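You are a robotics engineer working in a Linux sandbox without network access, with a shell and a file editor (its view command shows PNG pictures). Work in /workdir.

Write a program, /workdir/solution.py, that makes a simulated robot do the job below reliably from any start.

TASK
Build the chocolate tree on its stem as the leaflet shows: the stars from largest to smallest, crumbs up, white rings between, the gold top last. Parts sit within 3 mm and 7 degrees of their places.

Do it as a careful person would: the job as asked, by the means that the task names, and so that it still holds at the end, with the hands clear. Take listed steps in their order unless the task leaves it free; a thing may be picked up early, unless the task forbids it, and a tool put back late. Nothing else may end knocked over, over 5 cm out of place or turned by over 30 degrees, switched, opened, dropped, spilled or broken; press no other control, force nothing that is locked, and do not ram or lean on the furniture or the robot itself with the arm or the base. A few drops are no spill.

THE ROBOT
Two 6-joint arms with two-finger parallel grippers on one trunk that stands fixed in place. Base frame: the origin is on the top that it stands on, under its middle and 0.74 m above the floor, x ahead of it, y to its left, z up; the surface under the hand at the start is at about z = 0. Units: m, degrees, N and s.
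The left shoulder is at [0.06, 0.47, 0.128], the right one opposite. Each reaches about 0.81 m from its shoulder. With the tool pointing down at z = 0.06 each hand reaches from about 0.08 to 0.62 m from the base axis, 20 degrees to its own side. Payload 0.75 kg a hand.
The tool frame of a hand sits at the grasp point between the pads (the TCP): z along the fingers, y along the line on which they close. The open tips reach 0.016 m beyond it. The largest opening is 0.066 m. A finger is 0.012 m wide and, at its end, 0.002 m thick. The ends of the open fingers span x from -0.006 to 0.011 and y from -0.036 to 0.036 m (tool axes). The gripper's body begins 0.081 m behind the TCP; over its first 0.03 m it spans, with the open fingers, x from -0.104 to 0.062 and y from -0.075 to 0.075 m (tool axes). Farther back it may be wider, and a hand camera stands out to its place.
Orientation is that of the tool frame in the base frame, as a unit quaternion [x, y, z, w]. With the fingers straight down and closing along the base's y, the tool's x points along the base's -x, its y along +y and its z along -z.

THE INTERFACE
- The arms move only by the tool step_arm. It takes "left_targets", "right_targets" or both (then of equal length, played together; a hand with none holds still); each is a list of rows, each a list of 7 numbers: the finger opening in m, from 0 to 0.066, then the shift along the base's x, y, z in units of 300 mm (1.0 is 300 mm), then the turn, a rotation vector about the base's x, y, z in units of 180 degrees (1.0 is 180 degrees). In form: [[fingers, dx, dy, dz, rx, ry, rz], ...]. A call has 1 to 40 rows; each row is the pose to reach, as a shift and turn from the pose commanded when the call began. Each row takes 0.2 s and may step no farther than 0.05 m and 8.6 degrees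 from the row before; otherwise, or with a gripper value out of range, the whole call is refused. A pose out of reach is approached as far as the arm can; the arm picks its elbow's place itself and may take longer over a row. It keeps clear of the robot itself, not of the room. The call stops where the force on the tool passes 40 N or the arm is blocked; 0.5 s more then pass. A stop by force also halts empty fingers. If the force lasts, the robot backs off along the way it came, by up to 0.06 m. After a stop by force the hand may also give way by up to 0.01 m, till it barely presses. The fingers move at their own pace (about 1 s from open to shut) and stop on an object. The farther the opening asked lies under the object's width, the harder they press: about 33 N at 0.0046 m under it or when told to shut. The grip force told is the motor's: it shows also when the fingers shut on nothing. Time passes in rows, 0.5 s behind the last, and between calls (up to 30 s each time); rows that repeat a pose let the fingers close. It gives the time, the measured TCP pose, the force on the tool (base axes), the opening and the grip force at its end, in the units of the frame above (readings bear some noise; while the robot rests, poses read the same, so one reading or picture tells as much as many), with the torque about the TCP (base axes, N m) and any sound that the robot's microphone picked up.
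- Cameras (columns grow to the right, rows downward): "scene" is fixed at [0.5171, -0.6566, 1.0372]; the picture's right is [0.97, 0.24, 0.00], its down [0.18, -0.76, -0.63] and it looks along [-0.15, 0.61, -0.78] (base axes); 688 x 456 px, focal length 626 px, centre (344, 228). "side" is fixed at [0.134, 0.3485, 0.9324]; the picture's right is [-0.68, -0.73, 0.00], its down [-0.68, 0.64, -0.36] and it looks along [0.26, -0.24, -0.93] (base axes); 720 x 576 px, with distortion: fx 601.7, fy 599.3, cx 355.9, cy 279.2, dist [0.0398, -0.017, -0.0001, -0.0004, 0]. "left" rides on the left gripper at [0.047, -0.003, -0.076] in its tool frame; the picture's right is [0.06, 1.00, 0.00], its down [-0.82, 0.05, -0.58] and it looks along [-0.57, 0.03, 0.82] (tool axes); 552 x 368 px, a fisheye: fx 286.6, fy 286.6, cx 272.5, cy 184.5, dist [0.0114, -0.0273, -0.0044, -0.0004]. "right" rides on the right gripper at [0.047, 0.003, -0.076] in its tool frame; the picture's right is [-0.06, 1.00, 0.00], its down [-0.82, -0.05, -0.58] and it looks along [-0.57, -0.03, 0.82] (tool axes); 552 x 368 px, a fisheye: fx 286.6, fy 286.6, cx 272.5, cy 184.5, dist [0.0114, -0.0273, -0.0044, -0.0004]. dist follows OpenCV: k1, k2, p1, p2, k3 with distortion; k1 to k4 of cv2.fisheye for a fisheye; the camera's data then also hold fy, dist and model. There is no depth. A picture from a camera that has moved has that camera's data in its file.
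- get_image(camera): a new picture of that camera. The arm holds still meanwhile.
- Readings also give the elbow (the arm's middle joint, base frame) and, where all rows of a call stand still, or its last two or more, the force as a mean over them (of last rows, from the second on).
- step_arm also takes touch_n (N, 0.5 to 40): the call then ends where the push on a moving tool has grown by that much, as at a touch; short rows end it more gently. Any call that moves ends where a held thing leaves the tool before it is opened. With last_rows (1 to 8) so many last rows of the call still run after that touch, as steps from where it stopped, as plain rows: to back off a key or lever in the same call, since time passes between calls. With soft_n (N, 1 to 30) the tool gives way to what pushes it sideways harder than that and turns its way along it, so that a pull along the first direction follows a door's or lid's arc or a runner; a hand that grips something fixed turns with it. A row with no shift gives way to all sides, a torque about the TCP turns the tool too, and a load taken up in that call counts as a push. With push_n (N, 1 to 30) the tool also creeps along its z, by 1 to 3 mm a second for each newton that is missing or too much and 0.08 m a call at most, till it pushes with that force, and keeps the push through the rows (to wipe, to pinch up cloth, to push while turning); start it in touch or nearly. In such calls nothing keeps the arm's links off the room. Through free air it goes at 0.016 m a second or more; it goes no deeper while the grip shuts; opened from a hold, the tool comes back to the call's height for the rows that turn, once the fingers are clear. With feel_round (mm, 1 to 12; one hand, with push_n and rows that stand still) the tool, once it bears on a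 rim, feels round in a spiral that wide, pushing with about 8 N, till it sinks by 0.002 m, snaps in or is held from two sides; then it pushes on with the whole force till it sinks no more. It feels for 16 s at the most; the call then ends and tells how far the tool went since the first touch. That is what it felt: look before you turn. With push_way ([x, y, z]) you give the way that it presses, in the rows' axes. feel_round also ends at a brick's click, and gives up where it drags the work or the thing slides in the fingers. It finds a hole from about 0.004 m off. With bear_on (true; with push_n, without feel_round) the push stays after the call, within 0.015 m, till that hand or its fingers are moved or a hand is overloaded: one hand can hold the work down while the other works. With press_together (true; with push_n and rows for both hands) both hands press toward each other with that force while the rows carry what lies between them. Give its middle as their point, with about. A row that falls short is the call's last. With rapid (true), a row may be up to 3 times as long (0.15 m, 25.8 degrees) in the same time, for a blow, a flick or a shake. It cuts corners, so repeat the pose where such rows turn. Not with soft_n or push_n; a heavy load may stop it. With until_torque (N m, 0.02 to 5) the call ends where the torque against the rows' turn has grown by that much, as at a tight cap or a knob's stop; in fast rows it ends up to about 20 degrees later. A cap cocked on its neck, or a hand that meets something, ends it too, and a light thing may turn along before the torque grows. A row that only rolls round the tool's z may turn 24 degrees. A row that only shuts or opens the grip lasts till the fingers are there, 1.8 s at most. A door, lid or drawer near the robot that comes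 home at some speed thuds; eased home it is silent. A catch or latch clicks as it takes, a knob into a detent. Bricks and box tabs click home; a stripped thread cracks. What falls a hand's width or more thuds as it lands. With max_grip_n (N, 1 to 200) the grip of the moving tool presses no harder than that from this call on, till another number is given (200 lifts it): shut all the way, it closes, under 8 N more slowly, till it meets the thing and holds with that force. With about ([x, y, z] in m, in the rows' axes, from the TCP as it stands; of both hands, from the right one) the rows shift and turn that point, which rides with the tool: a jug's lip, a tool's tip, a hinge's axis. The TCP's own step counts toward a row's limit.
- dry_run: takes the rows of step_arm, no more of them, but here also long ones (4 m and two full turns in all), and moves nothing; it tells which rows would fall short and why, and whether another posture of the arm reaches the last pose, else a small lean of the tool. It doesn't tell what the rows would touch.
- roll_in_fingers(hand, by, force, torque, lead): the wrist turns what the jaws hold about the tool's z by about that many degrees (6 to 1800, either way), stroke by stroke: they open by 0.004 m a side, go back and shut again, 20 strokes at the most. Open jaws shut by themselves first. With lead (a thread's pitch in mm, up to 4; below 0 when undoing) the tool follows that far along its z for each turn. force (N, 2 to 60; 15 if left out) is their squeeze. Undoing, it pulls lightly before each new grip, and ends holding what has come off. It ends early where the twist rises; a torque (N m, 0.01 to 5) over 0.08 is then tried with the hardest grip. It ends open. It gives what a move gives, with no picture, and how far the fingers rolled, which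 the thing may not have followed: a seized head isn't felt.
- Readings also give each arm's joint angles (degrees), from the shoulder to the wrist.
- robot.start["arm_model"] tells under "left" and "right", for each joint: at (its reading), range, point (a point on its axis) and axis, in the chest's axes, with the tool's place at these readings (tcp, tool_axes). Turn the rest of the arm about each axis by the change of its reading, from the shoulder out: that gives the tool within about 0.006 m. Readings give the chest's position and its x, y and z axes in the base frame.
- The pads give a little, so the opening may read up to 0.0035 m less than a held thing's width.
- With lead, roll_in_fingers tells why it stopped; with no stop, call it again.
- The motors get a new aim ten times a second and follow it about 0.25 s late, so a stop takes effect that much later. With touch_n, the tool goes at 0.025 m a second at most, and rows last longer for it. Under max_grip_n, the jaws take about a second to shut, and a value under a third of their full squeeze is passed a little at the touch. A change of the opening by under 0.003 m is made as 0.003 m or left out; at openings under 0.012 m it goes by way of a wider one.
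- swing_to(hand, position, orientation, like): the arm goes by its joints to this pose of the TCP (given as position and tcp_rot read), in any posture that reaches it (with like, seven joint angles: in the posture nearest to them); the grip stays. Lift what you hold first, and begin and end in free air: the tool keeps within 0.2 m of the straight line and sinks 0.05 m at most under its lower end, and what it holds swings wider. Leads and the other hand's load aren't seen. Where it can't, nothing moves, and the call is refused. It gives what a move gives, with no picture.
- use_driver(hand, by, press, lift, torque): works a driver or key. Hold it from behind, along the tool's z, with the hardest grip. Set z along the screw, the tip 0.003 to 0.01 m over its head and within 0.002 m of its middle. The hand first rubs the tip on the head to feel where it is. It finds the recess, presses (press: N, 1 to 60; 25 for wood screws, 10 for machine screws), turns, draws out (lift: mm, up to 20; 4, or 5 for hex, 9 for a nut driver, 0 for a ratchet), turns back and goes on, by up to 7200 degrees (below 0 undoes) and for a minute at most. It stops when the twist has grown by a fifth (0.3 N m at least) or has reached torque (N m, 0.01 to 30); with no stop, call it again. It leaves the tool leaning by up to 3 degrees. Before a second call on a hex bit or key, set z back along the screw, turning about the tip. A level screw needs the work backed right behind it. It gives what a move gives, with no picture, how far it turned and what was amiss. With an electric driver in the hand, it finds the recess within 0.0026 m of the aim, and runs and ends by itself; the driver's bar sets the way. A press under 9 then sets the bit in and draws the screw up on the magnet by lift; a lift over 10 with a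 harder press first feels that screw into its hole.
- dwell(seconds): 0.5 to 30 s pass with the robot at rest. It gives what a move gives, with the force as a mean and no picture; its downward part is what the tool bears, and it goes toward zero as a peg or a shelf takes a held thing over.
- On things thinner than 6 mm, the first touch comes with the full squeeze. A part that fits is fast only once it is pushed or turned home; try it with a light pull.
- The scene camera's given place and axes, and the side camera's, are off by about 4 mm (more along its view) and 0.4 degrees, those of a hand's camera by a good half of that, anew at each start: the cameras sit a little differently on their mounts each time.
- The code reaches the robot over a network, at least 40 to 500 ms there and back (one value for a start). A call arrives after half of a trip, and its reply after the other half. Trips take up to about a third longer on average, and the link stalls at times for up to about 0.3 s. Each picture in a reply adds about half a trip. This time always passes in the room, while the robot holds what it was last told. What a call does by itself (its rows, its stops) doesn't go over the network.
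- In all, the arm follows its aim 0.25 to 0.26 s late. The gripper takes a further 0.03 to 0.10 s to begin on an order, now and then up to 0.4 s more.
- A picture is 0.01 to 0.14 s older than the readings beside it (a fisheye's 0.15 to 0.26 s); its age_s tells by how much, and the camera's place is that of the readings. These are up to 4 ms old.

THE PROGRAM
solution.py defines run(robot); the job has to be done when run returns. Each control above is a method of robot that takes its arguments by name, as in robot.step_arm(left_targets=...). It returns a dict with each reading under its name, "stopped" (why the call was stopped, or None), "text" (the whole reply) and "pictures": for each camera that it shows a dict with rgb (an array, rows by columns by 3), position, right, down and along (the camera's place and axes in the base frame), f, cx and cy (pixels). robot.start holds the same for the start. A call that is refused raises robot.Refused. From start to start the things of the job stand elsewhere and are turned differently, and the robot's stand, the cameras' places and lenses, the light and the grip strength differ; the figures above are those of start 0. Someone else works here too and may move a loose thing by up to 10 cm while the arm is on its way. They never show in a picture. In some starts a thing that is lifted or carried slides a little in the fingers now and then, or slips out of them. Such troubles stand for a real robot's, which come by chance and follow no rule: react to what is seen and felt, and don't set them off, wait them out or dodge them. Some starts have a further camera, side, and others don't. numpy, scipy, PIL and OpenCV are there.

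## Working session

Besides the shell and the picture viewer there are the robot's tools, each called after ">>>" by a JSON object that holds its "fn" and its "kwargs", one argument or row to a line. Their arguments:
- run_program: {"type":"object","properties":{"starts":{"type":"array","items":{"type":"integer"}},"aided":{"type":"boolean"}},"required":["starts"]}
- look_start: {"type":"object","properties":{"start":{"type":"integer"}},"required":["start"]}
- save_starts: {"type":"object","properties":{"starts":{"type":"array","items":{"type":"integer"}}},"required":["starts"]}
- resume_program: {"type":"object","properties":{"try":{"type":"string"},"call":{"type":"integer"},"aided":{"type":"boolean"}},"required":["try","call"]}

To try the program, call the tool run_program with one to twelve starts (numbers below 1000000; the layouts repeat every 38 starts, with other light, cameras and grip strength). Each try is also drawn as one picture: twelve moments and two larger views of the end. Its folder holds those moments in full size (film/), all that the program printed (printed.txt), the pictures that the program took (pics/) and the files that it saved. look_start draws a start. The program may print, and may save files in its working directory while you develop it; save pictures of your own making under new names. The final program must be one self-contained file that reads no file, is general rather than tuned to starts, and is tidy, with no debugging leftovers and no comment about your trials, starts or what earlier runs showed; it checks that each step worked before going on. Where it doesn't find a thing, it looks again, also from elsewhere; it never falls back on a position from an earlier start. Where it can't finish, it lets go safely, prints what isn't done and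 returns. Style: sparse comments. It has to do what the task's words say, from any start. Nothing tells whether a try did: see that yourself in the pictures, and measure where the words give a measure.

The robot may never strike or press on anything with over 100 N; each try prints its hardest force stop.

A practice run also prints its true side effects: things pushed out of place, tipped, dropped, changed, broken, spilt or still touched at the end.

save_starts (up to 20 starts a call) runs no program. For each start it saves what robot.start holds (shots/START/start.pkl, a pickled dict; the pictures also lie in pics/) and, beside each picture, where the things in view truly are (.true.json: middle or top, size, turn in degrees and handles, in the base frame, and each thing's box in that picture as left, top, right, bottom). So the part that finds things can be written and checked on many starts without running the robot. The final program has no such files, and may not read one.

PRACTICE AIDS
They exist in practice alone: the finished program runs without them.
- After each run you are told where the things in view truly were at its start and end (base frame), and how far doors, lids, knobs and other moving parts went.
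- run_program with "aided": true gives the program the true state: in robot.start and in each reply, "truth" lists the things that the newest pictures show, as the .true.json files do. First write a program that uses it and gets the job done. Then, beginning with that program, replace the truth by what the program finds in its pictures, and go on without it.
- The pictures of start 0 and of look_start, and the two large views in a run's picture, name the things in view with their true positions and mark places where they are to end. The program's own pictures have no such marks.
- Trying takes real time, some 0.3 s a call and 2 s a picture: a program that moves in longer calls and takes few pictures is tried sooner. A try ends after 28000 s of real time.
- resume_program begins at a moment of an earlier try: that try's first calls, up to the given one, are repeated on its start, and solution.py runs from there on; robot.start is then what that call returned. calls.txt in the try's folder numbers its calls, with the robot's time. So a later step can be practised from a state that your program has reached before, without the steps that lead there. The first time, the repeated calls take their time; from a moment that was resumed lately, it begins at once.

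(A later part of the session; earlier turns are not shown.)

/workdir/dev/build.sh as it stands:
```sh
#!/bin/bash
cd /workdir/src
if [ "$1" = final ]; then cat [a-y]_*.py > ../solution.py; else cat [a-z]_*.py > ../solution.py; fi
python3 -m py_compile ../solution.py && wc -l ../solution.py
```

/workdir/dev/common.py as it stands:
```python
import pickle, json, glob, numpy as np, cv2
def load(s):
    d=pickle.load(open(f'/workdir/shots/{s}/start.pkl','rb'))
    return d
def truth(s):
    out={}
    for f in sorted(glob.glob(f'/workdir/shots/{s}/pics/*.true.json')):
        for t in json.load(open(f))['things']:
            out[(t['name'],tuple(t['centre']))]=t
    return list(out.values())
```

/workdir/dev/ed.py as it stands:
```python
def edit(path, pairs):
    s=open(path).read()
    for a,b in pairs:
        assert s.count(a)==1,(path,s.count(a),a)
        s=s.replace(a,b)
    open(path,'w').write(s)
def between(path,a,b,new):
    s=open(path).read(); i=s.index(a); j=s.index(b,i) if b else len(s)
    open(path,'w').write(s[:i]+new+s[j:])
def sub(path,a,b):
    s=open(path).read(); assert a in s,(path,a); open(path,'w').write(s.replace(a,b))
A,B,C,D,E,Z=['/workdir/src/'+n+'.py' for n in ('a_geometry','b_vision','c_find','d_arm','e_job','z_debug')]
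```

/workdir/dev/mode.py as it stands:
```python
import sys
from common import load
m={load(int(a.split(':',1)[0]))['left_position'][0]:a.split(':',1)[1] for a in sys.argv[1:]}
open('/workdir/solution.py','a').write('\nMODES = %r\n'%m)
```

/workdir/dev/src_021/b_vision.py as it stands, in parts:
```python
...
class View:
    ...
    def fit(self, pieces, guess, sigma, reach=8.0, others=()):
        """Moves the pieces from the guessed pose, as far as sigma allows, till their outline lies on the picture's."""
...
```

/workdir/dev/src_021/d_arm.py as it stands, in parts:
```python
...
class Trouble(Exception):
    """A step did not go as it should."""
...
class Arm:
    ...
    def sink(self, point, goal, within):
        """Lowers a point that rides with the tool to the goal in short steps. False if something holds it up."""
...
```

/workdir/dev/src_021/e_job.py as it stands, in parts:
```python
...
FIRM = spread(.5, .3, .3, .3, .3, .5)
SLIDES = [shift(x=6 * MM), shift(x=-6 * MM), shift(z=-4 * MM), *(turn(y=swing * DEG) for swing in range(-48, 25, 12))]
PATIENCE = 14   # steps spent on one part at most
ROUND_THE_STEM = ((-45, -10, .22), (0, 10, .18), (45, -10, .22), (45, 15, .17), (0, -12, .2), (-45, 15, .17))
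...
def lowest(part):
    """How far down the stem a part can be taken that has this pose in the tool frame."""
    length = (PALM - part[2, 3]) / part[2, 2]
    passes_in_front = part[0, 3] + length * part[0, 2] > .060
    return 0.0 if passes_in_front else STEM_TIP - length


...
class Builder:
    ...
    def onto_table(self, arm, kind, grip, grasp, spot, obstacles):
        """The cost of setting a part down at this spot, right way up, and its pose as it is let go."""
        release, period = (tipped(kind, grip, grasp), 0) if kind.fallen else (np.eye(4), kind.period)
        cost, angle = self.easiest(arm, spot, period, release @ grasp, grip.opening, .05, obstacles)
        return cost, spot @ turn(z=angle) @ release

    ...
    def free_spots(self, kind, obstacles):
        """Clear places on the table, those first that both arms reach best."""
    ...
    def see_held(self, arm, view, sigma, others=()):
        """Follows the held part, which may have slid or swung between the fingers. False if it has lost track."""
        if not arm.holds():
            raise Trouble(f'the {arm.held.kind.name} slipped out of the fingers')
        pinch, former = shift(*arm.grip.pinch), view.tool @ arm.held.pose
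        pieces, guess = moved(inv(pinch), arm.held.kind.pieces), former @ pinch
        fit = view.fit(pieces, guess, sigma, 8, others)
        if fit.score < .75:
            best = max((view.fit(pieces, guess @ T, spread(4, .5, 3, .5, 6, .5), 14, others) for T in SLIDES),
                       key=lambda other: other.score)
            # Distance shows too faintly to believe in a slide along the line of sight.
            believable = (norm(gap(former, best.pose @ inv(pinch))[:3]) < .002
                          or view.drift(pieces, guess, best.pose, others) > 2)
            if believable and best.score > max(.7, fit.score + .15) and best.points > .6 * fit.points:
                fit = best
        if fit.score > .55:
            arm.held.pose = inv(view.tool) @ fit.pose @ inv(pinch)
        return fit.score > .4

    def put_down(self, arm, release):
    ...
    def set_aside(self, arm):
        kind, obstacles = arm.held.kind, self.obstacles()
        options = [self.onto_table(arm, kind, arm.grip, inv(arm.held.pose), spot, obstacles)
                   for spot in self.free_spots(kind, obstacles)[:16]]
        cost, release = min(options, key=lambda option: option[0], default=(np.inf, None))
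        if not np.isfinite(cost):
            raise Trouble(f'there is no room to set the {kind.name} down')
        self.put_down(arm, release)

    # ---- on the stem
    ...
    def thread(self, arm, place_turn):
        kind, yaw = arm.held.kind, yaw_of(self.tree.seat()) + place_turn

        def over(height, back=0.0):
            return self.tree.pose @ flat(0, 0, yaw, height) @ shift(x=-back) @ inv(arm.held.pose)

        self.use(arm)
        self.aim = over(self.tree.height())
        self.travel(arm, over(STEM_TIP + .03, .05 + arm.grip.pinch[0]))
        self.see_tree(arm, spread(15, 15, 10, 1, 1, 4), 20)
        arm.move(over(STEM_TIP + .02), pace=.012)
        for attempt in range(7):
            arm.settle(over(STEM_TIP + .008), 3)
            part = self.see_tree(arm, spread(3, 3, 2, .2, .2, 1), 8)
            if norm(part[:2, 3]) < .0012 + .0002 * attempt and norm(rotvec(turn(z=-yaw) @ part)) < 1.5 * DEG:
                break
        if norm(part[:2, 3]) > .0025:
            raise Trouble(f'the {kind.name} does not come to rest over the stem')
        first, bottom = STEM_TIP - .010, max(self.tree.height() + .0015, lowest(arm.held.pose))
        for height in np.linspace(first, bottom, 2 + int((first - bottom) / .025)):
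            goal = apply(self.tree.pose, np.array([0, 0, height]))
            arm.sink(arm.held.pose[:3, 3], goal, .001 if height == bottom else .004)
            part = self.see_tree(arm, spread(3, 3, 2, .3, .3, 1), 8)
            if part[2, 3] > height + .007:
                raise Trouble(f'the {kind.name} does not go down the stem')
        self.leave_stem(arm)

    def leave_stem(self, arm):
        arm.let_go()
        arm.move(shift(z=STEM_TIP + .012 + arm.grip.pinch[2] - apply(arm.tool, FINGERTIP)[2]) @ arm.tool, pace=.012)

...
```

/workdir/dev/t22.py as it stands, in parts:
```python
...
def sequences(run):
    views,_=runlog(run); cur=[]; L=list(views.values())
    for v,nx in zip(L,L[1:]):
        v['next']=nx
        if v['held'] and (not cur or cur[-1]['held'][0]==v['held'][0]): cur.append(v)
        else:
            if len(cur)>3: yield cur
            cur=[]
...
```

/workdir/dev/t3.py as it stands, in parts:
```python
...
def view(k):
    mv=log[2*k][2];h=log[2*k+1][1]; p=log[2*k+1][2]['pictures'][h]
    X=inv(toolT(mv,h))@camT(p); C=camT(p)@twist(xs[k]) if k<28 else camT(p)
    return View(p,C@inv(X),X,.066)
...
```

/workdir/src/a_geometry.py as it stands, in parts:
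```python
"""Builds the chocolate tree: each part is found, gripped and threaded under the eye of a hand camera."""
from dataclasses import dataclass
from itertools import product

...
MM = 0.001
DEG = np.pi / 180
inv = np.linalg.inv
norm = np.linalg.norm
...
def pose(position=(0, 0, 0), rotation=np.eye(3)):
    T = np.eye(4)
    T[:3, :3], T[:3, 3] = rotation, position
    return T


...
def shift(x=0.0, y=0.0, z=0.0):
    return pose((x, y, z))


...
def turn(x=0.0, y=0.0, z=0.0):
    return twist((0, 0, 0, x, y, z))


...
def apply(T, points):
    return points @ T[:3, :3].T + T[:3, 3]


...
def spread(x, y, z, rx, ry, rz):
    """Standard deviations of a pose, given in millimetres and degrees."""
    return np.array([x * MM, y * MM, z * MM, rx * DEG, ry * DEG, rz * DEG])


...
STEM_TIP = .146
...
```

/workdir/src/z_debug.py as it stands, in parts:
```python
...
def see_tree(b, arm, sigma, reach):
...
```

```bash
cd /workdir/dev; cat t22.py; python3 t22.py 021 2>&1 | tail -40
```

```text
from lib import *
import sys,collections
def truth_mid(v,name,near):
    c=[t for t in v['truth'] or [] if 'centre' in t and kind_of(t['name']) and kind_of(t['name']).name==name]
    c=[t for t in c if norm(np.array(t['centre'])-near)<.03]
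    return min(c,key=lambda t:norm(np.array(t['centre'])-near)) if c else None
K={k.name:k for k,_ in ORDER}
def sequences(run):
    views,_=runlog(run); cur=[]; L=list(views.values())
    for v,nx in zip(L,L[1:]):
        v['next']=nx
        if v['held'] and (not cur or cur[-1]['held'][0]==v['held'][0]): cur.append(v)
        else:
            if len(cur)>3: yield cur
            cur=[]
def error(v,H,tree):
    """estimated minus true offset of the part from the stem, in the hand's heading axes"""
    k=K[v['held'][0]]; mid=apply(v['tool']@H,np.array([0,0,k.height/2])); st=apply(tree,np.array([0,0,.073]))
    a,b=truth_mid(v,k.name,mid),truth_mid(v,'stem',st)
    if not a or not b: return None
    tip=apply(tree,np.array([0,0,STEM_TIP]))
    e=(mid-tip)-(np.array(a['centre'])-b['centre']-(0,0,.073))
    return np.r_[apply(turn(z=-yaw_of(v['tool'])),e)*1e3,lean_of(v['tool']@H)/DEG,a['tilt']]
if __name__=='__main__':
  st=collections.defaultdict(list)
  for d in sorted(sum((glob.glob(f'/workdir/runs/{p}_start*') for p in sys.argv[1:]),[])):
    run=d.split('/')[-1]
    for seq in sequences(run):
        pre=[v for v in seq[:-1] if (P:=inv(v['next']['tree'])@v['tool']@v['next']['held'][1])[2,3]>STEM_TIP+.002 and norm(P[:2,3])<.003]
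        if not pre: continue
        v=pre[-1]; e=error(v,v['next']['held'][1],v['next']['tree'])
        if e is None: continue
        H=[c['held'][1] for c in seq[1:seq.index(v)+2]]; jump=max((norm(gap(a,b)[:3])*1e3 for a,b in zip(H,H[1:])),default=0)
        st[v['held'][0]].append((run,v['n'],jump,*e))
  for k,l in st.items():
    E=np.array([x[3:6] for x in l]); print(k,len(l),'mean',E.mean(0),'sd',E.std(0))
    for x in l:
        if np.hypot(x[3],x[4])>2.3 or x[2]>1.5: print('    ',x[0],x[1],'jump %.1f'%x[2],np.array(x[3:]))
white ring 23 mean [-0.59 -0.13  0.18] sd [0.63 0.64 0.34]
     021_start27 92 jump 3.0 [-1.78  0.11  0.26  0.95  1.  ]
large star 6 mean [-1.74 -0.26  0.71] sd [2.06 0.83 1.09]
     021_start24 50 jump 0.4 [-2.45 -0.16  0.7   0.8   2.  ]
     021_start24 62 jump 0.1 [-2.43 -1.19  1.86  0.62  1.  ]
     021_start27 70 jump 10.8 [-5.56 -0.96  0.78 17.48 17.  ]
small star 5 mean [-0.5   0.34  0.35] sd [0.58 0.36 0.49]
gold top 1 mean [-0.4   0.11  0.66] sd [0. 0. 0.]
largest star 3 mean [ 0.28 -0.    1.31] sd [0.95 0.85 0.51]
     021_start27 45 jump 3.3 [ 1.52 -1.19  1.77  0.3   1.  ]
smallest star 4 mean [-0.3   0.24 -0.09] sd [0.5  0.61 0.36]
medium star 3 mean [ 0.41  0.22 -0.09] sd [1.43 0.95 0.71]
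     021_start29 81 jump 3.9 [ 1.52 -0.84  0.08  0.34  1.  ]
```

```bash
cd /workdir/dev; ls ../runs | cut -d_ -f1 | uniq -c | tr '\n' ' '; python3 t22.py 011 012 013 014 015 016 017 2>&1 | tail -60
```

```text
      1 002       1 004       1 005       1 006       3 007       2 008       8 009       3 010      12 011       2 012       8 013      12 014      10 015      12 016      12 017      12 018      12 019       3 020       6 021      017_start18 24 jump 4.6 [-0.53 -0.98  0.89  0.42  1.  ]
white ring 242 mean [-1.09 -0.02  1.86] sd [0.84 0.6  0.39]
     011_start12 31 jump 3.4 [0.26 0.14 1.63 0.37 0.  ]
     011_start16 35 jump 0.2 [-2.22  0.81  1.82  0.51  1.  ]
     011_start16 77 jump 0.1 [-2.37  0.12  1.28  0.2   0.  ]
     011_start17 75 jump 0.3 [-3.46 -0.08  1.72  0.64  2.  ]
     011_start18 35 jump 0.3 [-2.1  -1.22  1.77  0.64  1.  ]
     011_start3 101 jump 2.7 [-1.51 -0.75  2.21  0.23  0.  ]
     011_start7 94 jump 0.1 [-2.9   0.49  2.59  0.85  2.  ]
     013_start24 203 jump 0.3 [-1.41 -1.82  2.32  0.48  1.  ]
     013_start26 35 jump 0.2 [-1.56  2.04  1.55  0.69  0.  ]
     014_start20 34 jump 0.3 [-3.21 -0.32  2.25  0.71  1.  ]
     014_start20 63 jump 0.2 [-3.1  -0.69  2.27  0.89  1.  ]
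     014_start20 83 jump 0.4 [-3.18 -0.58  1.33  1.03  2.  ]
     014_start27 34 jump 3.3 [-1.37  0.38  2.59  0.19  1.  ]
     014_start27 76 jump 2.8 [-0.97  0.13  1.25  0.3   3.  ]
     014_start28 43 jump 0.3 [-3.18 -0.89  1.5   0.62  1.  ]
     014_start31 58 jump 0.2 [-2.44  0.29  1.53  0.48  1.  ]
     014_start31 104 jump 0.1 [-2.57  0.18  1.7   0.11  1.  ]
     014_start33 98 jump 0.1 [-2.34 -0.5   1.94  0.46  1.  ]
     015_start20 35 jump 0.3 [-2.55 -0.49  1.81  0.7   1.  ]
     015_start31 92 jump 0.2 [-2.4  -0.57  2.37  0.39  1.  ]
     015_start36 115 jump 0.1 [-2.3  -0.11  1.66  0.15  1.  ]
     016_start43 88 jump 0.4 [-2.41 -0.99  0.87  0.55  2.  ]
     016_start46 81 jump 0.1 [-2.37 -0.29  1.88  0.33  1.  ]
     016_start55 76 jump 0.1 [-2.86 -0.26  1.93  0.55  2.  ]
     016_start55 95 jump 0.2 [-2.45  1.36  1.54  0.35  1.  ]
     016_start69 64 jump 0.3 [-2.65  0.14  2.56  0.32  1.  ]
     016_start74 54 jump 0.2 [-3.22  0.09  1.9   0.55  2.  ]
     016_start74 114 jump 0.1 [-2.45 -0.16  3.26  0.43  1.  ]
     017_start16 95 jump 0.1 [-2.84  1.35  1.79  0.86  2.  ]
     017_start21 59 jump 0.3 [-2.82  0.33  2.22  0.84  1.  ]
     017_start3 124 jump 0.2 [-2.46  0.63  2.12  1.    2.  ]
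     017_start9 102 jump 0.3 [-2.55 -0.89  1.9   0.15  0.  ]
large star 62 mean [-0.24  0.09  1.11] sd [0.98 0.58 0.62]
     011_start12 43 jump 3.5 [ 0.77 -0.    0.91  0.55  1.  ]
     011_start16 45 jump 3.4 [2.3  1.39 0.26 0.29 1.  ]
     011_start18 45 jump 4.1 [-0.03 -0.26 -1.06  0.7   2.  ]
     014_start28 54 jump 0.2 [-2.58 -0.    1.34  0.66  1.  ]
     015_start29 57 jump 4.9 [ 3.16 -0.02 -1.66  0.52  1.  ]
     016_start67 44 jump 3.3 [0.86 0.01 0.38 0.21 1.  ]
medium star 62 mean [-0.84 -0.01  1.25] sd [0.79 0.52 0.4 ]
     014_start27 65 jump 2.6 [-0.31  0.4   0.67  0.41  1.  ]
     014_start28 75 jump 2.9 [-1.2   1.18  1.6   0.57  1.  ]
     015_start13 70 jump 3.0 [0.45 0.01 0.9  0.11 1.  ]
     016_start45 68 jump 2.6 [-0.01  0.28  1.54  0.61  1.  ]
small star 61 mean [-0.07  0.    0.27] sd [0.74 0.71 0.41]
     015_start12 91 jump 2.8 [-2.13 -3.02  1.11  1.88  2.  ]
     015_start13 90 jump 1.9 [0.84 0.28 0.46 0.27 1.  ]
     015_start36 89 jump 4.4 [-1.09  0.08  0.67  4.28  4.  ]
     016_start46 94 jump 1.7 [ 0.47 -0.36  0.46  0.72  2.  ]
     016_start55 86 jump 4.2 [-0.67 -0.81  0.52  0.48  2.  ]
     016_start67 87 jump 1.7 [0.1  0.32 0.47 0.1  1.  ]
     017_start9 123 jump 1.7 [ 0.21 -0.13 -0.08  1.25  4.  ]
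smallest star 58 mean [0.08 0.06 0.12] sd [0.56 0.58 0.42]
     011_start14 106 jump 1.8 [-0.51  1.39  0.09  0.77  4.  ]
     013_start24 212 jump 5.4 [0.81 0.05 0.54 0.43 2.  ]
     016_start67 110 jump 1.8 [0.67 0.18 0.12 0.14 2.  ]
     017_start3 132 jump 1.9 [1.07 0.07 0.38 0.66 1.  ]
gold top 1 mean [ 0.73 -0.89 -0.16] sd [0. 0. 0.]
```

```bash
cd /workdir/dev; cat > p1.py <<'EOF'
from ed import *
edit(A, [("from dataclasses import dataclass\n", "from dataclasses import dataclass, replace\n")])
edit(E, [
("SLIDES = [shift(x=6 * MM), shift(x=-6 * MM), shift(z=-4 * MM), *(turn(y=swing * DEG) for swing in range(-48, 25, 12))]\n",
 "SLIDES = [shift(x=6 * MM), shift(x=-6 * MM), shift(z=-4 * MM), *(turn(y=swing * DEG) for swing in (-12, 0, 12))]\n"
 "SWINGS = [turn(y=swing * DEG) for swing in (-48, -36, -24, 24)]\n"),
("""            best = max((view.fit(pieces, guess @ T, spread(4, .5, 3, .5, 6, .5), 14, others) for T in SLIDES),
""", """            changes = SLIDES if fit.score > .45 else SLIDES + SWINGS
            best = max((view.fit(pieces, guess @ T, spread(4, .5, 3, .5, 6, .5), 14, others) for T in changes),
"""),
("""        kind, obstacles = arm.held.kind, self.obstacles()
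        options = [self.onto_table(arm, kind, arm.grip, inv(arm.held.pose), spot, obstacles)
                   for spot in self.free_spots(kind, obstacles)[:16]]
        cost, release = min(options, key=lambda option: option[0], default=(np.inf, None))
        if not np.isfinite(cost):
            raise Trouble(f'there is no room to set the {kind.name} down')
        self.put_down(arm, release)
""", '''        """Sets the held part down level or, if it has swung too far for that, as it hangs."""
        part, obstacles = arm.held, self.obstacles()
        for kind in (part.kind, replace(part.kind, fallen=True)):
            options = [self.onto_table(arm, kind, arm.grip, inv(part.pose), spot, obstacles)
                       for spot in self.free_spots(kind, obstacles)[:16]]
            cost, release = min(options, key=lambda option: option[0], default=(np.inf, None))
            if np.isfinite(cost):
                part.kind = kind
                return self.put_down(arm, release)
        raise Trouble(f'there is no room to set the {part.kind.name} down')
'''),
("""        first, bottom = STEM_TIP - .010, max(self.tree.height() + .0015, lowest(arm.held.pose))
        for height in np.linspace(first, bottom, 2 + int((first - bottom) / .025)):
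            goal = apply(self.tree.pose, np.array([0, 0, height]))
            arm.sink(arm.held.pose[:3, 3], goal, .001 if height == bottom else .004)
            part = self.see_tree(arm, spread(3, 3, 2, .3, .3, 1), 8)
            if part[2, 3] > height + .007:
                raise Trouble(f'the {kind.name} does not go down the stem')
        self.leave_stem(arm)
""", """        self.slide_down(arm)
        self.leave_stem(arm)

    def slide_down(self, arm):
        \"\"\"Follows the stem down, but not so far aside as to drag the plate along.\"\"\"
        entry = self.tree.pose
        first, bottom = STEM_TIP - .010, max(self.tree.height() + .0015, lowest(arm.held.pose))
        for height in np.linspace(first, bottom, 2 + int((first - bottom) / .025)):
            straight, seen = (apply(T, np.array([0, 0, height])) for T in (entry, self.tree.pose))
            goal = straight + np.clip(seen - straight, -.003, .003)
            arm.sink(arm.held.pose[:3, 3], goal, .001 if height == bottom else .004)
            part = self.see_tree(arm, spread(3, 3, 2, .3, .3, 1), 8)
            if part[2, 3] > min(height + .012, STEM_TIP - .003):
                raise Trouble(f'the {arm.held.kind.name} does not go down the stem')
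"""),
])
EOF
python3 p1.py; ./build.sh
python3 - <<'EOF'
# how far does the tree's estimate wander during normal descents?
import sys; sys.path.insert(0,'/workdir/dev')
from t22 import *
rows=[]
for d in sorted(glob.glob('/workdir/runs/01[78]_start*')):
    run=d.split('/')[-1]
    for seq in sequences(run):
        on=[v for v in seq if (inv(v['tree'])@v['tool']@v['held'][1])[2,3]<STEM_TIP and norm((inv(v['tree'])@v['tool']@v['held'][1])[:2,3])<.006]
        if len(on)<2: continue
        e=on[0]['tree']
        for v in on[1:]:
            h=(inv(v['tree'])@v['tool']@v['held'][1])[2,3]
            rows.append((apply(v['tree'],np.array([0,0,h]))-apply(e,np.array([0,0,h])))*1e3)
rows=np.array(rows); print(len(rows),rows.mean(0),rows.std(0),np.percentile(abs(rows),[90,99,100],axis=0))
EOF
```

```text
1675 ../solution.py
481 [ 0.03 -0.13  0.21] [0.36 0.52 0.37] [[0.62 0.76 0.71]
 [1.04 1.91 1.22]
 [1.5  2.81 1.62]]
```

```bash
cd /workdir/dev; python3 mode.py '24:MISS={0:(4,0),4:(-4,0),9:(6,0)}' '27:MISS={2:(-5,0),4:(5,0),9:(-6,0)}' '28:MISS={0:(-5,0),1:(0,5),6:(5,0)}' '31:MISS={2:(0,5),5:(-5,0),9:(0,6)}' '32:MISS={4:(6,0),8:(-5,0),7:(5,0)}' '33:MISS={0:(0,-5),4:(0,5),6:(-5,0)}'; tail -2 ../solution.py
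```

```text
MODES = {0.3: 'MISS={0:(4,0),4:(-4,0),9:(6,0)}', 0.2897: 'MISS={2:(-5,0),4:(5,0),9:(-6,0)}', 0.2945: 'MISS={0:(-5,0),1:(0,5),6:(5,0)}', 0.3291: 'MISS={2:(0,5),5:(-5,0),9:(0,6)}', 0.3355: 'MISS={4:(6,0),8:(-5,0),7:(5,0)}', 0.3084: 'MISS={0:(0,-5),4:(0,5),6:(-5,0)}'}
```

>>> {"fn": "run_program", "kwargs": {
  "starts": [24,27,28,31,32,33],
  "aided": true
}}

```text
start 24: the program ran to its end; ended at 1385 s after 710 calls; force stops 0; side effects: none; picture: runs/022_start24/film.png
truly, at the start (base frame, m): chocolate tree stem middle [0.334, 0.131, 0.073], turned -69.0 degrees; largest chocolate star middle [0.247, 0.299, 0.006], turned -93.0 degrees; white chocolate ring middle [0.338, 0.273, 0.006], turned -76.0 degrees; large chocolate star middle [0.268, -0.025, 0.006], turned -176.0 degrees; white chocolate ring middle [0.356, -0.005, 0.006], turned -71.0 degrees; medium chocolate star middle [0.234, 0.456, 0.006], turned -61.0 degrees; white chocolate ring middle [0.392, 0.289, 0.006], turned 125.0 degrees; small chocolate star middle [0.264, -0.159, 0.006], turned -50.0 degrees; white chocolate ring middle [0.381, -0.052, 0.006], turned -91.0 degrees; smallest chocolate star middle [0.485, 0.415, 0.006], turned -107.0 degrees; gold tree top middle [0.397, -0.163, 0.026], turned 11.0 degrees; tree leaflet middle [0.593, 0.085, 0.133], turned -102.0 degrees
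truly, at the end (base frame, m): chocolate tree stem middle [0.335, 0.126, 0.073], turned -69.0 degrees; largest chocolate star middle [0.334, 0.127, 0.036], turned -130.0 degrees; white chocolate ring middle [0.335, 0.127, 0.07], turned -99.0 degrees; large chocolate star middle [0.335, 0.127, 0.059], turned -159.0 degrees; white chocolate ring middle [0.335, 0.127, 0.093], turned -92.0 degrees; medium chocolate star middle [0.335, 0.127, 0.081], turned 51.0 degrees; white chocolate ring middle [0.335, 0.127, 0.047], turned 93.0 degrees; small chocolate star middle [0.335, 0.126, 0.104], turned 82.0 degrees; white chocolate ring middle [0.334, 0.127, 0.116], turned -78.0 degrees; smallest chocolate star middle [0.334, 0.126, 0.127], turned 171.0 degrees; gold tree top middle [0.334, 0.127, 0.158], turned 111.0 degrees
stack 10 t 1384.5 troubles ['the medium star does not go down the stem', 'the right arm stopped: stopped in row 6 (right hand): the held thing l', 'the left arm stopped: stopped in row 6 (left hand): the held thing lef']

start 27: the program ran to its end; ended at 1434 s after 682 calls; force stops 0; side effects: none; picture: runs/022_start27/film.png
truly, at the start (base frame, m): chocolate tree stem middle [0.327, 0.084, 0.073], turned 77.0 degrees; largest chocolate star middle [0.253, 0.247, 0.006], turned -78.0 degrees; white chocolate ring middle [0.355, 0.228, 0.006], turned -84.0 degrees; large chocolate star middle [0.156, -0.032, 0.006], turned -78.0 degrees; white chocolate ring middle [0.329, -0.074, 0.006], turned -105.0 degrees; medium chocolate star middle [0.26, 0.435, 0.006], turned -35.0 degrees; white chocolate ring middle [0.503, 0.248, 0.006], turned -67.0 degrees; small chocolate star middle [0.266, -0.213, 0.006], turned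 -26.0 degrees; white chocolate ring middle [0.393, -0.091, 0.006], turned -126.0 degrees; smallest chocolate star middle [0.48, 0.379, 0.006], turned -134.0 degrees; gold tree top middle [0.254, -0.093, 0.026], turned -106.0 degrees; tree leaflet middle [0.595, -0.046, 0.133], turned -72.0 degrees
truly, at the end (base frame, m): chocolate tree stem middle [0.322, 0.098, 0.073], turned 76.0 degrees; largest chocolate star middle [0.322, 0.099, 0.036], turned -104.0 degrees; white chocolate ring middle [0.322, 0.098, 0.047], turned -90.0 degrees; large chocolate star middle [0.322, 0.099, 0.059], turned -14.0 degrees; white chocolate ring middle [0.322, 0.098, 0.116], turned -58.0 degrees; medium chocolate star middle [0.323, 0.098, 0.081], turned -44.0 degrees; small chocolate star middle [0.322, 0.099, 0.104], turned -134.0 degrees; white chocolate ring middle [0.322, 0.099, 0.093], turned -89.0 degrees; smallest chocolate star middle [0.322, 0.098, 0.127], turned -164.0 degrees; gold tree top middle [0.322, 0.098, 0.158], turned -103.0 degrees
stack 10 t 1433.5 troubles ['the large star does not go down the stem', 'the medium star does not go down the stem', 'the right arm stopped: stopped in row 5 (right hand): the held thing l']

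start 28: the program ran to its end; ended at 1484 s after 723 calls; force stops 0; side effects: none; picture: runs/022_start28/film.png
truly, at the start (base frame, m): chocolate tree stem middle [0.332, 0.092, 0.073], turned -87.0 degrees; largest chocolate star middle [0.165, 0.183, 0.006], turned -93.0 degrees; white chocolate ring middle [0.268, 0.219, 0.006], turned -56.0 degrees; large chocolate star middle [0.143, -0.011, 0.006], turned -113.0 degrees; white chocolate ring middle [0.4, -0.031, 0.006], turned 148.0 degrees; medium chocolate star middle [0.152, 0.341, 0.006], turned -27.0 degrees; white chocolate ring middle [0.399, 0.282, 0.006], turned -42.0 degrees; small chocolate star middle [0.305, -0.153, 0.006], turned 95.0 degrees; white chocolate ring middle [0.347, -0.021, 0.006], turned -106.0 degrees; smallest chocolate star middle [0.392, 0.433, 0.006], turned -27.0 degrees; gold tree top middle [0.411, -0.207, 0.026], turned -62.0 degrees; tree leaflet middle [0.602, 0.084, 0.133], turned -73.0 degrees
truly, at the end (base frame, m): chocolate tree stem middle [0.33, 0.084, 0.073], turned -86.0 degrees; largest chocolate star middle [0.33, 0.084, 0.036], turned -84.0 degrees; white chocolate ring middle [0.33, 0.084, 0.047], turned -100.0 degrees; large chocolate star middle [0.33, 0.084, 0.059], turned -57.0 degrees; white chocolate ring middle [0.33, 0.084, 0.093], turned -136.0 degrees; medium chocolate star middle [0.33, 0.084, 0.081], turned 33.0 degrees; white chocolate ring middle [0.33, 0.084, 0.07], turned -27.0 degrees; small chocolate star middle [0.33, 0.084, 0.104], turned 124.0 degrees; white chocolate ring middle [0.33, 0.084, 0.116], turned -101.0 degrees; smallest chocolate star middle [0.33, 0.084, 0.127], turned -86.0 degrees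; gold tree top middle [0.33, 0.084, 0.158], turned -85.0 degrees
stack 10 t 1483.7 troubles ['the largest star is no longer in its place', 'the white ring does not go down the stem', 'the medium star does not go down the stem']

start 31: the program ran to its end; ended at 1263 s after 556 calls; force stops 0; side effects: none; picture: runs/022_start31/film.png
truly, at the start (base frame, m): chocolate tree stem middle [0.293, 0.041, 0.073], turned -82.0 degrees; largest chocolate star middle [0.136, 0.135, 0.006], turned -84.0 degrees; white chocolate ring middle [0.32, 0.159, 0.006], turned 145.0 degrees; large chocolate star middle [0.224, -0.111, 0.006], turned -97.0 degrees; white chocolate ring middle [0.364, -0.089, 0.006], turned -124.0 degrees; medium chocolate star middle [0.11, 0.32, 0.006], turned -89.0 degrees; white chocolate ring middle [0.285, 0.267, 0.006], turned -91.0 degrees; small chocolate star middle [0.143, -0.26, 0.006], turned -18.0 degrees; white chocolate ring middle [0.309, -0.1, 0.006], turned 68.0 degrees; smallest chocolate star middle [0.304, 0.335, 0.006], turned -9.0 degrees; gold tree top middle [0.231, -0.264, 0.026], turned -103.0 degrees; tree leaflet middle [0.531, -0.035, 0.133], turned -85.0 degrees
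truly, at the end (base frame, m): chocolate tree stem middle [0.276, 0.05, 0.073], turned -82.0 degrees; largest chocolate star middle [0.276, 0.049, 0.036], turned -142.0 degrees; white chocolate ring middle [0.276, 0.05, 0.07], turned 160.0 degrees; large chocolate star middle [0.276, 0.05, 0.059], turned -110.0 degrees; white chocolate ring middle [0.276, 0.049, 0.116], turned -145.0 degrees; medium chocolate star middle [0.276, 0.05, 0.081], turned 158.0 degrees; white chocolate ring middle [0.276, 0.05, 0.047], turned -38.0 degrees; small chocolate star middle [0.275, 0.05, 0.104], turned 8.0 degrees; white chocolate ring middle [0.275, 0.05, 0.093], turned 165.0 degrees; smallest chocolate star middle [0.276, 0.049, 0.127], turned -22.0 degrees; gold tree top middle [0.276, 0.05, 0.158], turned -83.0 degrees; pie dish middle [0.56, -0.48, 0.023], turned -90.0 degrees
stack 10 t 1262.4 troubles None

start 32: the program ran to its end; ended at 1190 s after 583 calls; force stops 0; side effects: none; picture: runs/022_start32/film.png
truly, at the start (base frame, m): chocolate tree stem middle [0.234, 0.02, 0.073], turned -90.0 degrees; largest chocolate star middle [0.206, 0.176, 0.006], turned -103.0 degrees; white chocolate ring middle [0.362, 0.126, 0.006], turned -84.0 degrees; large chocolate star middle [0.214, -0.133, 0.006], turned -46.0 degrees; white chocolate ring middle [0.372, -0.097, 0.006], turned -61.0 degrees; medium chocolate star middle [0.153, 0.322, 0.006], turned -46.0 degrees; white chocolate ring middle [0.36, 0.205, 0.006], turned -92.0 degrees; small chocolate star middle [0.241, -0.279, 0.006], turned 164.0 degrees; white chocolate ring middle [0.312, -0.141, 0.006], turned -94.0 degrees; smallest chocolate star middle [0.306, 0.325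, 0.006], turned -50.0 degrees; gold tree top middle [0.353, -0.237, 0.026], turned -56.0 degrees; tree leaflet middle [0.548, 0.001, 0.133], turned -95.0 degrees
truly, at the end (base frame, m): chocolate tree stem middle [0.235, 0.018, 0.073], turned -90.0 degrees; largest chocolate star middle [0.235, 0.017, 0.036], turned -150.0 degrees; white chocolate ring middle [0.235, 0.018, 0.07], turned -94.0 degrees; large chocolate star middle [0.235, 0.017, 0.059], turned -59.0 degrees; white chocolate ring middle [0.235, 0.018, 0.093], turned -149.0 degrees; medium chocolate star middle [0.235, 0.017, 0.081], turned 91.0 degrees; white chocolate ring middle [0.235, 0.018, 0.047], turned -79.0 degrees; small chocolate star middle [0.235, 0.018, 0.104], turned -59.0 degrees; white chocolate ring middle [0.235, 0.018, 0.116], turned -91.0 degrees; smallest chocolate star middle [0.236, 0.018, 0.127], turned -151.0 degrees; gold tree top middle [0.235, 0.018, 0.158], turned -89.0 degrees; pie dish middle [0.56, -0.48, 0.023], turned -90.0 degrees
stack 10 t 1189.7 troubles ['the medium star does not go down the stem', 'the white ring has shifted in the fingers', 'the white ring has shifted in the fingers']

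start 33: the program ran to its end; ended at 1211 s after 565 calls; force stops 0; side effects: none; picture: runs/022_start33/film.png
truly, at the start (base frame, m): chocolate tree stem middle [0.221, 0.082, 0.073], turned -101.0 degrees; largest chocolate star middle [0.234, 0.247, 0.006], turned -90.0 degrees; white chocolate ring middle [0.375, 0.103, 0.006], turned 171.0 degrees; large chocolate star middle [0.175, -0.078, 0.006], turned -81.0 degrees; white chocolate ring middle [0.373, 0.034, 0.006], turned -64.0 degrees; medium chocolate star middle [0.227, 0.398, 0.006], turned -76.0 degrees; white chocolate ring middle [0.436, 0.236, 0.006], turned -73.0 degrees; small chocolate star middle [0.234, -0.242, 0.006], turned -45.0 degrees; white chocolate ring middle [0.418, -0.097, 0.006], turned -118.0 degrees; smallest chocolate star middle [0.413, 0.33, 0.006], turned 18.0 degrees; gold tree top middle [0.385, -0.178, 0.026], turned -99.0 degrees; tree leaflet middle [0.595, 0.116, 0.133], turned -92.0 degrees; pie dish middle [0.56, -0.43, 0.023], turned -90.0 degrees
truly, at the end (base frame, m): chocolate tree stem middle [0.252, 0.034, 0.073], turned -101.0 degrees; largest chocolate star middle [0.251, 0.035, 0.036], turned -100.0 degrees; white chocolate ring middle [0.252, 0.035, 0.07], turned 131.0 degrees; large chocolate star middle [0.252, 0.034, 0.059], turned -131.0 degrees; white chocolate ring middle [0.251, 0.035, 0.116], turned -134.0 degrees; medium chocolate star middle [0.252, 0.035, 0.081], turned 18.0 degrees; white chocolate ring middle [0.252, 0.035, 0.047], turned -52.0 degrees; small chocolate star middle [0.252, 0.035, 0.104], turned -12.0 degrees; white chocolate ring middle [0.252, 0.035, 0.093], turned -102.0 degrees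; smallest chocolate star middle [0.252, 0.034, 0.127], turned -42.0 degrees; gold tree top middle [0.252, 0.035, 0.158], turned -101.0 degrees; pie dish middle [0.56, -0.43, 0.023], turned -90.0 degrees
stack 10 t 1211.0 troubles ['the medium star does not go down the stem']
```

```bash
cd /workdir; grep -E "TRUTH.*stem|TROUBLE|PLAN|INSPECT" runs/022_start33/log.txt | cut -c1-170; echo; grep -E "TRUTH.*stem|TROUBLE|PLAN" runs/022_start28/log.txt | cut -c1-170
```

```text
    6 TRUTH chocolate tree stem [221.  82.  73.] -101.0 0
   70 TRUTH chocolate tree stem [263.  50.  73.] -102.0 0
  315 PLAN call 124 largest star left 0.016 tilt 13 cost 0.4 [237.9 248.5] False 
  388 TRUTH chocolate tree stem [261.  47.  73.] -103.0 0
  394 TRUTH chocolate tree stem [258.  44.  73.] -103.0 0
  411  INSPECT True 1 [ 0.  0. 30.  0.  0.  1.] tree [258.7  41.3  -1.3   0.2   0.1  77.1]
  411 PLAN call 166 white ring left 0.028 tilt -6 cost 0.3 [441.2 235.7] False 
  480  INSPECT True 2 [ 0.   0.  40.8  0.   0.   0. ] tree [259.1  41.2  -1.5  -0.4  -0.2  77.2]
  480 PLAN call 206 large star right 0.016 tilt 11 cost 0.3 [175.9 -78.7] False 
  550  INSPECT True 3 [ 0.   0.  52.8  0.   0.  30.4] tree [258.   44.2  -0.4  -0.1   0.2  77.3]
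  550 PLAN call 246 white ring left 0.028 tilt -6 cost 0.2 [376.6 103.3] False 
  625  INSPECT True 4 [ 0.   0.  63.6  0.   0.  -0. ] tree [258.7  41.6  -1.2   0.1   0.1  77.1]
  625 PLAN call 286 medium star left 0.016 tilt 4 cost 2.1 [230.  400.1] False 
  669 TROUBLE call 309 the medium star does not go down the stem
  758 TRUTH chocolate tree stem [256.  42.  73.] -103.0 0
  776  INSPECT True 5 [ 0.   0.  75.6  0.   0.   0.1] tree [259.8  39.9  -1.    0.2   0.   77. ]
  776 PLAN call 361 white ring right 0.028 tilt 8 cost 3.1 [ 420.8 -100. ] False 
  870  INSPECT True 6 [ 0.   0.  86.4  0.   0.   0. ] tree [259.1  42.2  -0.5   0.    0.1  77.1]
  870 PLAN call 398 small star right 0.052 tilt 16 cost 3.6 [ 235.1 -243.4] False 
  916 TRUTH chocolate tree stem [253.  36.  73.] -101.0 0
  933  INSPECT True 7 [ 0.   0.  98.4  0.   0.  23.4] tree [254.2  35.1  -0.1  -0.1   0.1  78.9]
  985 PLAN call 457 white ring left 0.028 tilt 2 cost 10.5 [374.4  34.7] [410.5  52.4   4.4 -43.9  -2.7 -86.5] FALLEN
 1008 REPLAN False [375.9  33.3  -2.8  -0.   -0.  147.8]
 1008 PLAN call 460 white ring left 0.028 tilt -6 cost 0.9 [375.9  33.3] False 
 1077  INSPECT True 8 [  0.    0.  109.2   0.    0.    0. ] tree [254.7  32.6  -0.5   0.1   0.1  78.6]
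 1077 PLAN call 496 smallest star left 0.043 tilt -8 cost 0.6 [418.8 331. ] False 
 1136  INSPECT True 9 [  0.    0.  121.2   0.    0.   -1. ] tree [254.1  32.5  -1.1   0.1   0.3  78.6]
 1136 PLAN call 527 gold top right 0.009 tilt 16 cost 3.4 [ 386.2 -181.2] False 
 1198  INSPECT True 10 [  0.    0.  132.    0.    0.   -1.3] tree [253.6  35.   -0.2  -0.2   0.2  78.8]

    6 TRUTH chocolate tree stem [332.  92.  73.] -87.0 0
  156 PLAN call 63 largest star left 0.016 tilt 13 cost 0.4 [166.7 184.1] False 
  203 TROUBLE call 71 the largest star is no longer in its place
  257 PLAN call 98 largest star left 0.016 tilt 13 cost 1.0 [ 91.8 239.1] False 
  309 TRUTH chocolate tree stem [330.  94.  73.] -87.0 0
  311 TRUTH chocolate tree stem [327.  97.  73.] -87.0 0
  323 TRUTH chocolate tree stem [323.  97.  73.] -86.0 0
  332 PLAN call 140 white ring left 0.028 tilt -6 cost 0.0 [270.7 221.6] False 
  385 TROUBLE call 169 the white ring does not go down the stem
  490 PLAN call 222 large star left 0.016 tilt 11 cost 0.2 [146.9 -10.9] False 
  570 PLAN call 269 white ring left 0.028 tilt 0 cost 1.2 [401.4 285.6] False 
  627 TRUTH chocolate tree stem [325.  94.  73.] -87.0 0
  643 PLAN call 311 medium star left 0.056 tilt -8 cost 5.9 [152.9 342.6] [150.   60.    0.    0.    0.  -28.6] 
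  690 PLAN call 334 medium star left 0.016 tilt 4 cost 0.1 [149.4  59.1] False 
  737 TROUBLE call 362 the medium star does not go down the stem
  840 PLAN call 414 white ring right 0.028 tilt 8 cost 3.8 [403.5 -33.2] [190.   0.   0.   0.   0.  70.] 
  924 PLAN call 443 white ring left 0.028 tilt -6 cost 0.0 [189.   -1.4] False 
 1006 PLAN call 485 small star right 0.052 tilt -8 cost 3.0 [ 312.2 -152.4] [190.  -40.    0.    0.    0.   88.7] 
 1062 PLAN call 512 small star left 0.052 tilt -8 cost 0.4 [190.  -39.5] False 
 1117 TRUTH chocolate tree stem [327.  92.  74.] -87.0 1
 1118 TRUTH chocolate tree stem [330.  84.  73.] -86.0 0
 1132 PLAN call 549 white ring right 0.028 tilt 16 cost 4.2 [352.5 -18.1] [190.   0.   0.   0.   0.  70.] 
 1183 PLAN call 572 white ring left 0.028 tilt -6 cost 0.0 [189.4   1.8] False 
 1282 PLAN call 622 smallest star left 0.043 tilt -8 cost 0.2 [393.9 436.6] False 
 1340 PLAN call 654 gold top right 0.009 tilt -8 cost 3.7 [ 417.2 -205.5] [130.   0.   0.   0.   0.  90.] 
 1390 PLAN call 679 gold top left 0.009 tilt -8 cost 0.6 [129.6   0.8] False 
```

```bash
cd /workdir; awk '$1>=690 && $1<=845' runs/022_start28/log.txt | cut -c1-150; cd dev; python3 t22.py 022 | tail -30
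```

```text
  690 TRUTH medium chocolate star [141.  63.   6.] -29.0 0
  690 PLAN call 334 medium star left 0.016 tilt 4 cost 0.1 [149.4  59.1] False 
  703    settle [-0.  -0.6 -0.7  0.1 -0.   0. ]
  703    #90 take_hold c1 n264 s0.95 [ 0.  -0.1  0.8 -0.1 -0.  -0.1]
  705    grip 0.028 0.0281 0.0 [-0.1  0.2 -0.3 -0.   0.  -0. ]
  709    sink True 3 [-0.5  0.1  0.2] F [0.  0.2 3.6]
  710    grip 0.0 0.0144 33.1 [-0.1 -0.  -0.1  0.  -0.  -0.4]
  712 TRUTH medium chocolate star [139.  68.  32.] -29.0 1
  712    #91 see_held c1 n78 s1.00 [-0.4 -0.1  0.  -0.7 -0.1  0.7]
  712  held off nominal [ 0.2  0.3  0.3 -0.  -0.8  0.5]
  718 TRUTH medium chocolate star [313.  93. 204.] 33.0 1
  720    #92 see_tree c2 n291 s0.91 [-1.   1.5  0.4  0.3  0.8  0.2]
  720    #92 see_held c1 n72 s1.00 [ 0.  -0.  -0.1  0.1  0.   0. ]
  720   part in tree [   9.2   17.1  177.4   -0.6    0.6 -120. ] F [-0.3  0.1  3. ]
  728    settle [ 0.4  0.2 -1.  -0.2 -0.1  0. ]
  728    #93 see_tree c2 n328 s0.88 [ 0.2  0.1  0.5  0.1  0.1 -0.1]
  728    #93 see_held c1 n75 s0.91 [-0.  -0.  -0.  -0.  -0.1 -0.1]
  728   part in tree [   0.2   -0.   152.7   -0.2    0.3 -120. ] F [ 1.2 -0.5  3.6]
  731    sink True 2 [-1.7 -0.   2.8] F [-3.5  3.3  7.5]
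  731    #94 see_tree c2 n323 s0.94 [-0.  -0.2 -0.6 -0.1 -0.  -0.1]
  731    #94 see_held c1 n77 s0.60 [ 0.   0.1  0.6 -0.4 -0.8  0.5]
  731   part in tree [   0.1    1.1  140.8   -3.     1.9 -119.2] F [-3.5  3.3  7.5]
  733 TRUTH white chocolate ring [326.  93.  47.] -101.0 0
  733 TRUTH large chocolate star [326.  93.  59.] -59.0 0
  737    sink False 4 [ 0.6 -1.3  8.7] F [-4.8  6.2 12.9]
  737    #95 see_tree c2 n325 s0.95 [ 1.1 -1.   0.5 -0.2 -0.2 -0.2]
  737    #95 see_held c1 n74 s0.31 [ 0.5 -0.4  0.2 -0.1 -0.1  0.3]
  737   part in tree [   0.6    0.7  133.7  -15.9   10.  -117.7] F [-4.8  6.2 12.9]
  737 TROUBLE call 362 the medium star does not go down the stem
  740 TRUTH medium chocolate star [327.  94. 220.] 34.0 11
  743    grip 0.066 0.0659 0.2 [0. 0. 0. 0. 0. 0.]
  748 TRUTH medium chocolate star [255. 401. 310.] -30.0 3
  750 TRUTH medium chocolate star [249. 408. 288.] -30.0 0
  753 TRUTH medium chocolate star [251. 296. 293.] -30.0 1
  759 TRUTH medium chocolate star [249. 185. 292.] -30.0 1
  764 TRUTH medium chocolate star [249.  74. 291.] -30.0 1
  772 TRUTH medium chocolate star [252. 403. 301.] -30.0 1
  790 map [('small star', [310.0, -154.0, -1.0, 36.0]), ('smallest star', [394.0, 437.0, -1.0, 34.0]), ('gold top', [417.0, -205.0, -0.0, 117.0]), ('w
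  806 TRUTH medium chocolate star [310. 101. 190.] 31.0 5
  808    #103 see_tree c2 n124 s0.97 [-0.7 -0.9 -0.6  0.4  1.5  0. ]
  808    #103 see_held c1 n79 s0.41 [-1.2 -0.1 -0.7  0.3  0.5 -0.7]
  808   part in tree [  10.9   19.3  174.1    1.9   -1.3 -121. ] F [ 1.2 -1.6  4. ]
  816    settle [-0.7  0.  -1.1 -0.   0.3 -0.1]
  816    #104 see_tree c2 n224 s0.96 [ 0.3  0.1 -0.  -0.1 -0.2  0.1]
  816    #104 see_held c1 n65 s1.00 [ 0.1 -0.  -0.1 -0.   0.1 -0. ]
  816   part in tree [  -0.5    0.5  152.7    0.5   -0.1 -120.2] F [ 0.2 -1.6  3.9]
  818    sink True 1 [-1.9  0.4  2.6] F [ 0.9 -3.   4.5]
  818    #105 see_tree c2 n226 s0.96 [ 0.1  0.1  0.  -0.1 -0.3 -0.1]
  818    #105 see_held c1 n66 s1.00 [ 0.2 -0.   0.  -0.1 -0.1  0.1]
  818   part in tree [   0.1    1.2  138.6    1.    -0.4 -120.2] F [ 0.9 -3.   4.5]
  821    sink True 2 [-1.2 -0.4  2.4] F [-1.5  0.4  5.7]
  821    #106 see_tree c2 n241 s0.96 [ 0.4 -0.3  0.6 -0.1 -0.3  0. ]
  821    #106 see_held c1 n66 s1.00 [ 0.  -0.  -0.  -0.1 -0.   0. ]
  821   part in tree [  -0.3    1.   118.1    1.2   -0.4 -120.4] F [-1.5  0.4  5.7]
  823 TRUTH largest chocolate star [327.  93.  36.] -85.0 0
  824    sink True 2 [-0.3 -0.2  1. ] F [ 0.  -1.6  5. ]
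  824    #107 see_tree c2 n287 s0.94 [ 0.3  0.1  0.4  0.  -0.2  0. ]
  824    #107 see_held c1 n50 s0.92 [-0.   0.   0.  -0.  -0.1  0.1]
  824   part in tree [  -0.2    0.2   97.4    1.4   -0.3 -120.6] F [ 0.  -1.6  5. ]
  828    sink True 3 [ 0.4 -0.4 -0.3] F [-1.3  0.   4.4]
  828    #108 see_tree c2 n370 s0.90 [ 0.5 -0.4  0.7 -0.1 -0.2 -0. ]
  828    #108 see_held c1 n24 s0.92 [ 0.1 -0.1  0.1 -0.  -0.1  0.1]
  828   part in tree [  -0.2   -0.2   76.2    1.4   -0.3 -120.6] F [-1.3  0.   4.4]
  830 TRUTH medium chocolate star [326.  93.  82.] 32.0 0
  830    grip 0.03 0.0296 0.2 [ 0.  -0.1 -0.1  0.1  0.1 -0. ]
  840    #109 see_stack c2 n272 s0.94 [ 0.8 -1.5 -2.8  0.3 -0.3 -0.2]
  840    #109 measure c1 n67 s0.97 [ 0.2  0.4  0.6 -0.4 -0.1 -3. ]
  840    #109 measure c1 n71 s0.97 [ 0.1  0.4  0.2 -0.4 -0.1  0. ]
  840    #109 measure c1 n40 s0.85 [-0.2  0.1  0.5 -0.1 -0.2 -0.2]
  840  STACK True [1.8, -2.0, -3.0]
  840  INSPECT True 5 [ 0.   0.  75.6  0.   0.  -3. ] tree [331.1  93.8  -1.7   0.2   0.   93.4]
  840 PLAN call 414 white ring right 0.028 tilt 8 cost 3.8 [403.5 -33.2] [190.   0.   0.   0.   0.  70.] 
white ring 23 mean [-0.55 -0.23  0.2 ] sd [0.85 0.64 0.41]
     022_start32 57 jump 0.2 [-2.37  0.41  0.27  1.19  1.  ]
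large star 5 mean [-0.6   0.25  1.03] sd [0.93 0.43 0.74]
     022_start24 53 jump 1.8 [ 0.23  0.52 -0.29  0.18  2.  ]
medium star 10 mean [-3.    0.04  1.4 ] sd [2.46 0.6  0.47]
     022_start27 81 jump 10.4 [-7.01 -0.56  1.6  18.2  18.  ]
     022_start27 91 jump 0.1 [-3.03 -0.3   1.39  1.36  1.  ]
     022_start28 93 jump 0.1 [-3.46  0.64  1.07  0.84  1.  ]
     022_start28 104 jump 0.2 [-3.   -1.06  1.12  1.89  3.  ]
     022_start32 68 jump 12.9 [-7.71 -0.07  1.76 21.82 22.  ]
     022_start32 77 jump 0.1 [-2.84  0.26  1.19  0.75  1.  ]
small star 4 mean [0.23 0.07 0.24] sd [0.55 0.66 0.35]
smallest star 5 mean [-0.02  0.14  0.14] sd [0.5  0.4  0.71]
largest star 3 mean [-0.62 -0.39  1.8 ] sd [0.09 0.7  0.34]
```

```bash
cd /workdir; grep -E "TRUTH.*stem|TROUBLE|PLAN" runs/022_start32/log.txt | cut -c1-170
```

```text
    6 TRUTH chocolate tree stem [234.  20.  73.] -90.0 0
  160 PLAN call 63 largest star left 0.016 tilt 13 cost 0.3 [206.7 177.7] False 
  263 PLAN call 106 white ring left 0.028 tilt -6 cost 0.3 [360.4 206.6] False 
  330 PLAN call 145 large star right 0.016 tilt 11 cost 0.0 [ 216.5 -131.3] False 
  402 PLAN call 188 white ring left 0.028 tilt -6 cost 0.2 [362.9 126.5] False 
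  473 PLAN call 226 medium star left 0.016 tilt 4 cost 1.9 [151.8 323.1] False 
  519 TROUBLE call 250 the medium star does not go down the stem
  611 TRUTH chocolate tree stem [235.  17.  73.] -90.0 0
  628 PLAN call 303 white ring right 0.028 tilt -6 cost 1.7 [374.5 -95.2] False 
  713 PLAN call 345 small star right 0.052 tilt -8 cost 1.6 [ 245.3 -278.3] False 
  785 PLAN call 382 white ring right 0.028 tilt -6 cost 1.8 [ 315.9 -138.5] False 
  831 TROUBLE call 406 the white ring has shifted in the fingers
  906 TROUBLE call 438 the white ring has shifted in the fingers
  991 PLAN call 477 white ring right 0.028 tilt 8 cost 2.0 [370.4 -59.4] False 
 1051 PLAN call 512 smallest star left 0.043 tilt -8 cost 0.4 [305.6 326.2] False 
 1117 PLAN call 546 gold top right 0.009 tilt 8 cost 3.3 [ 356.8 -235.3] False 
```

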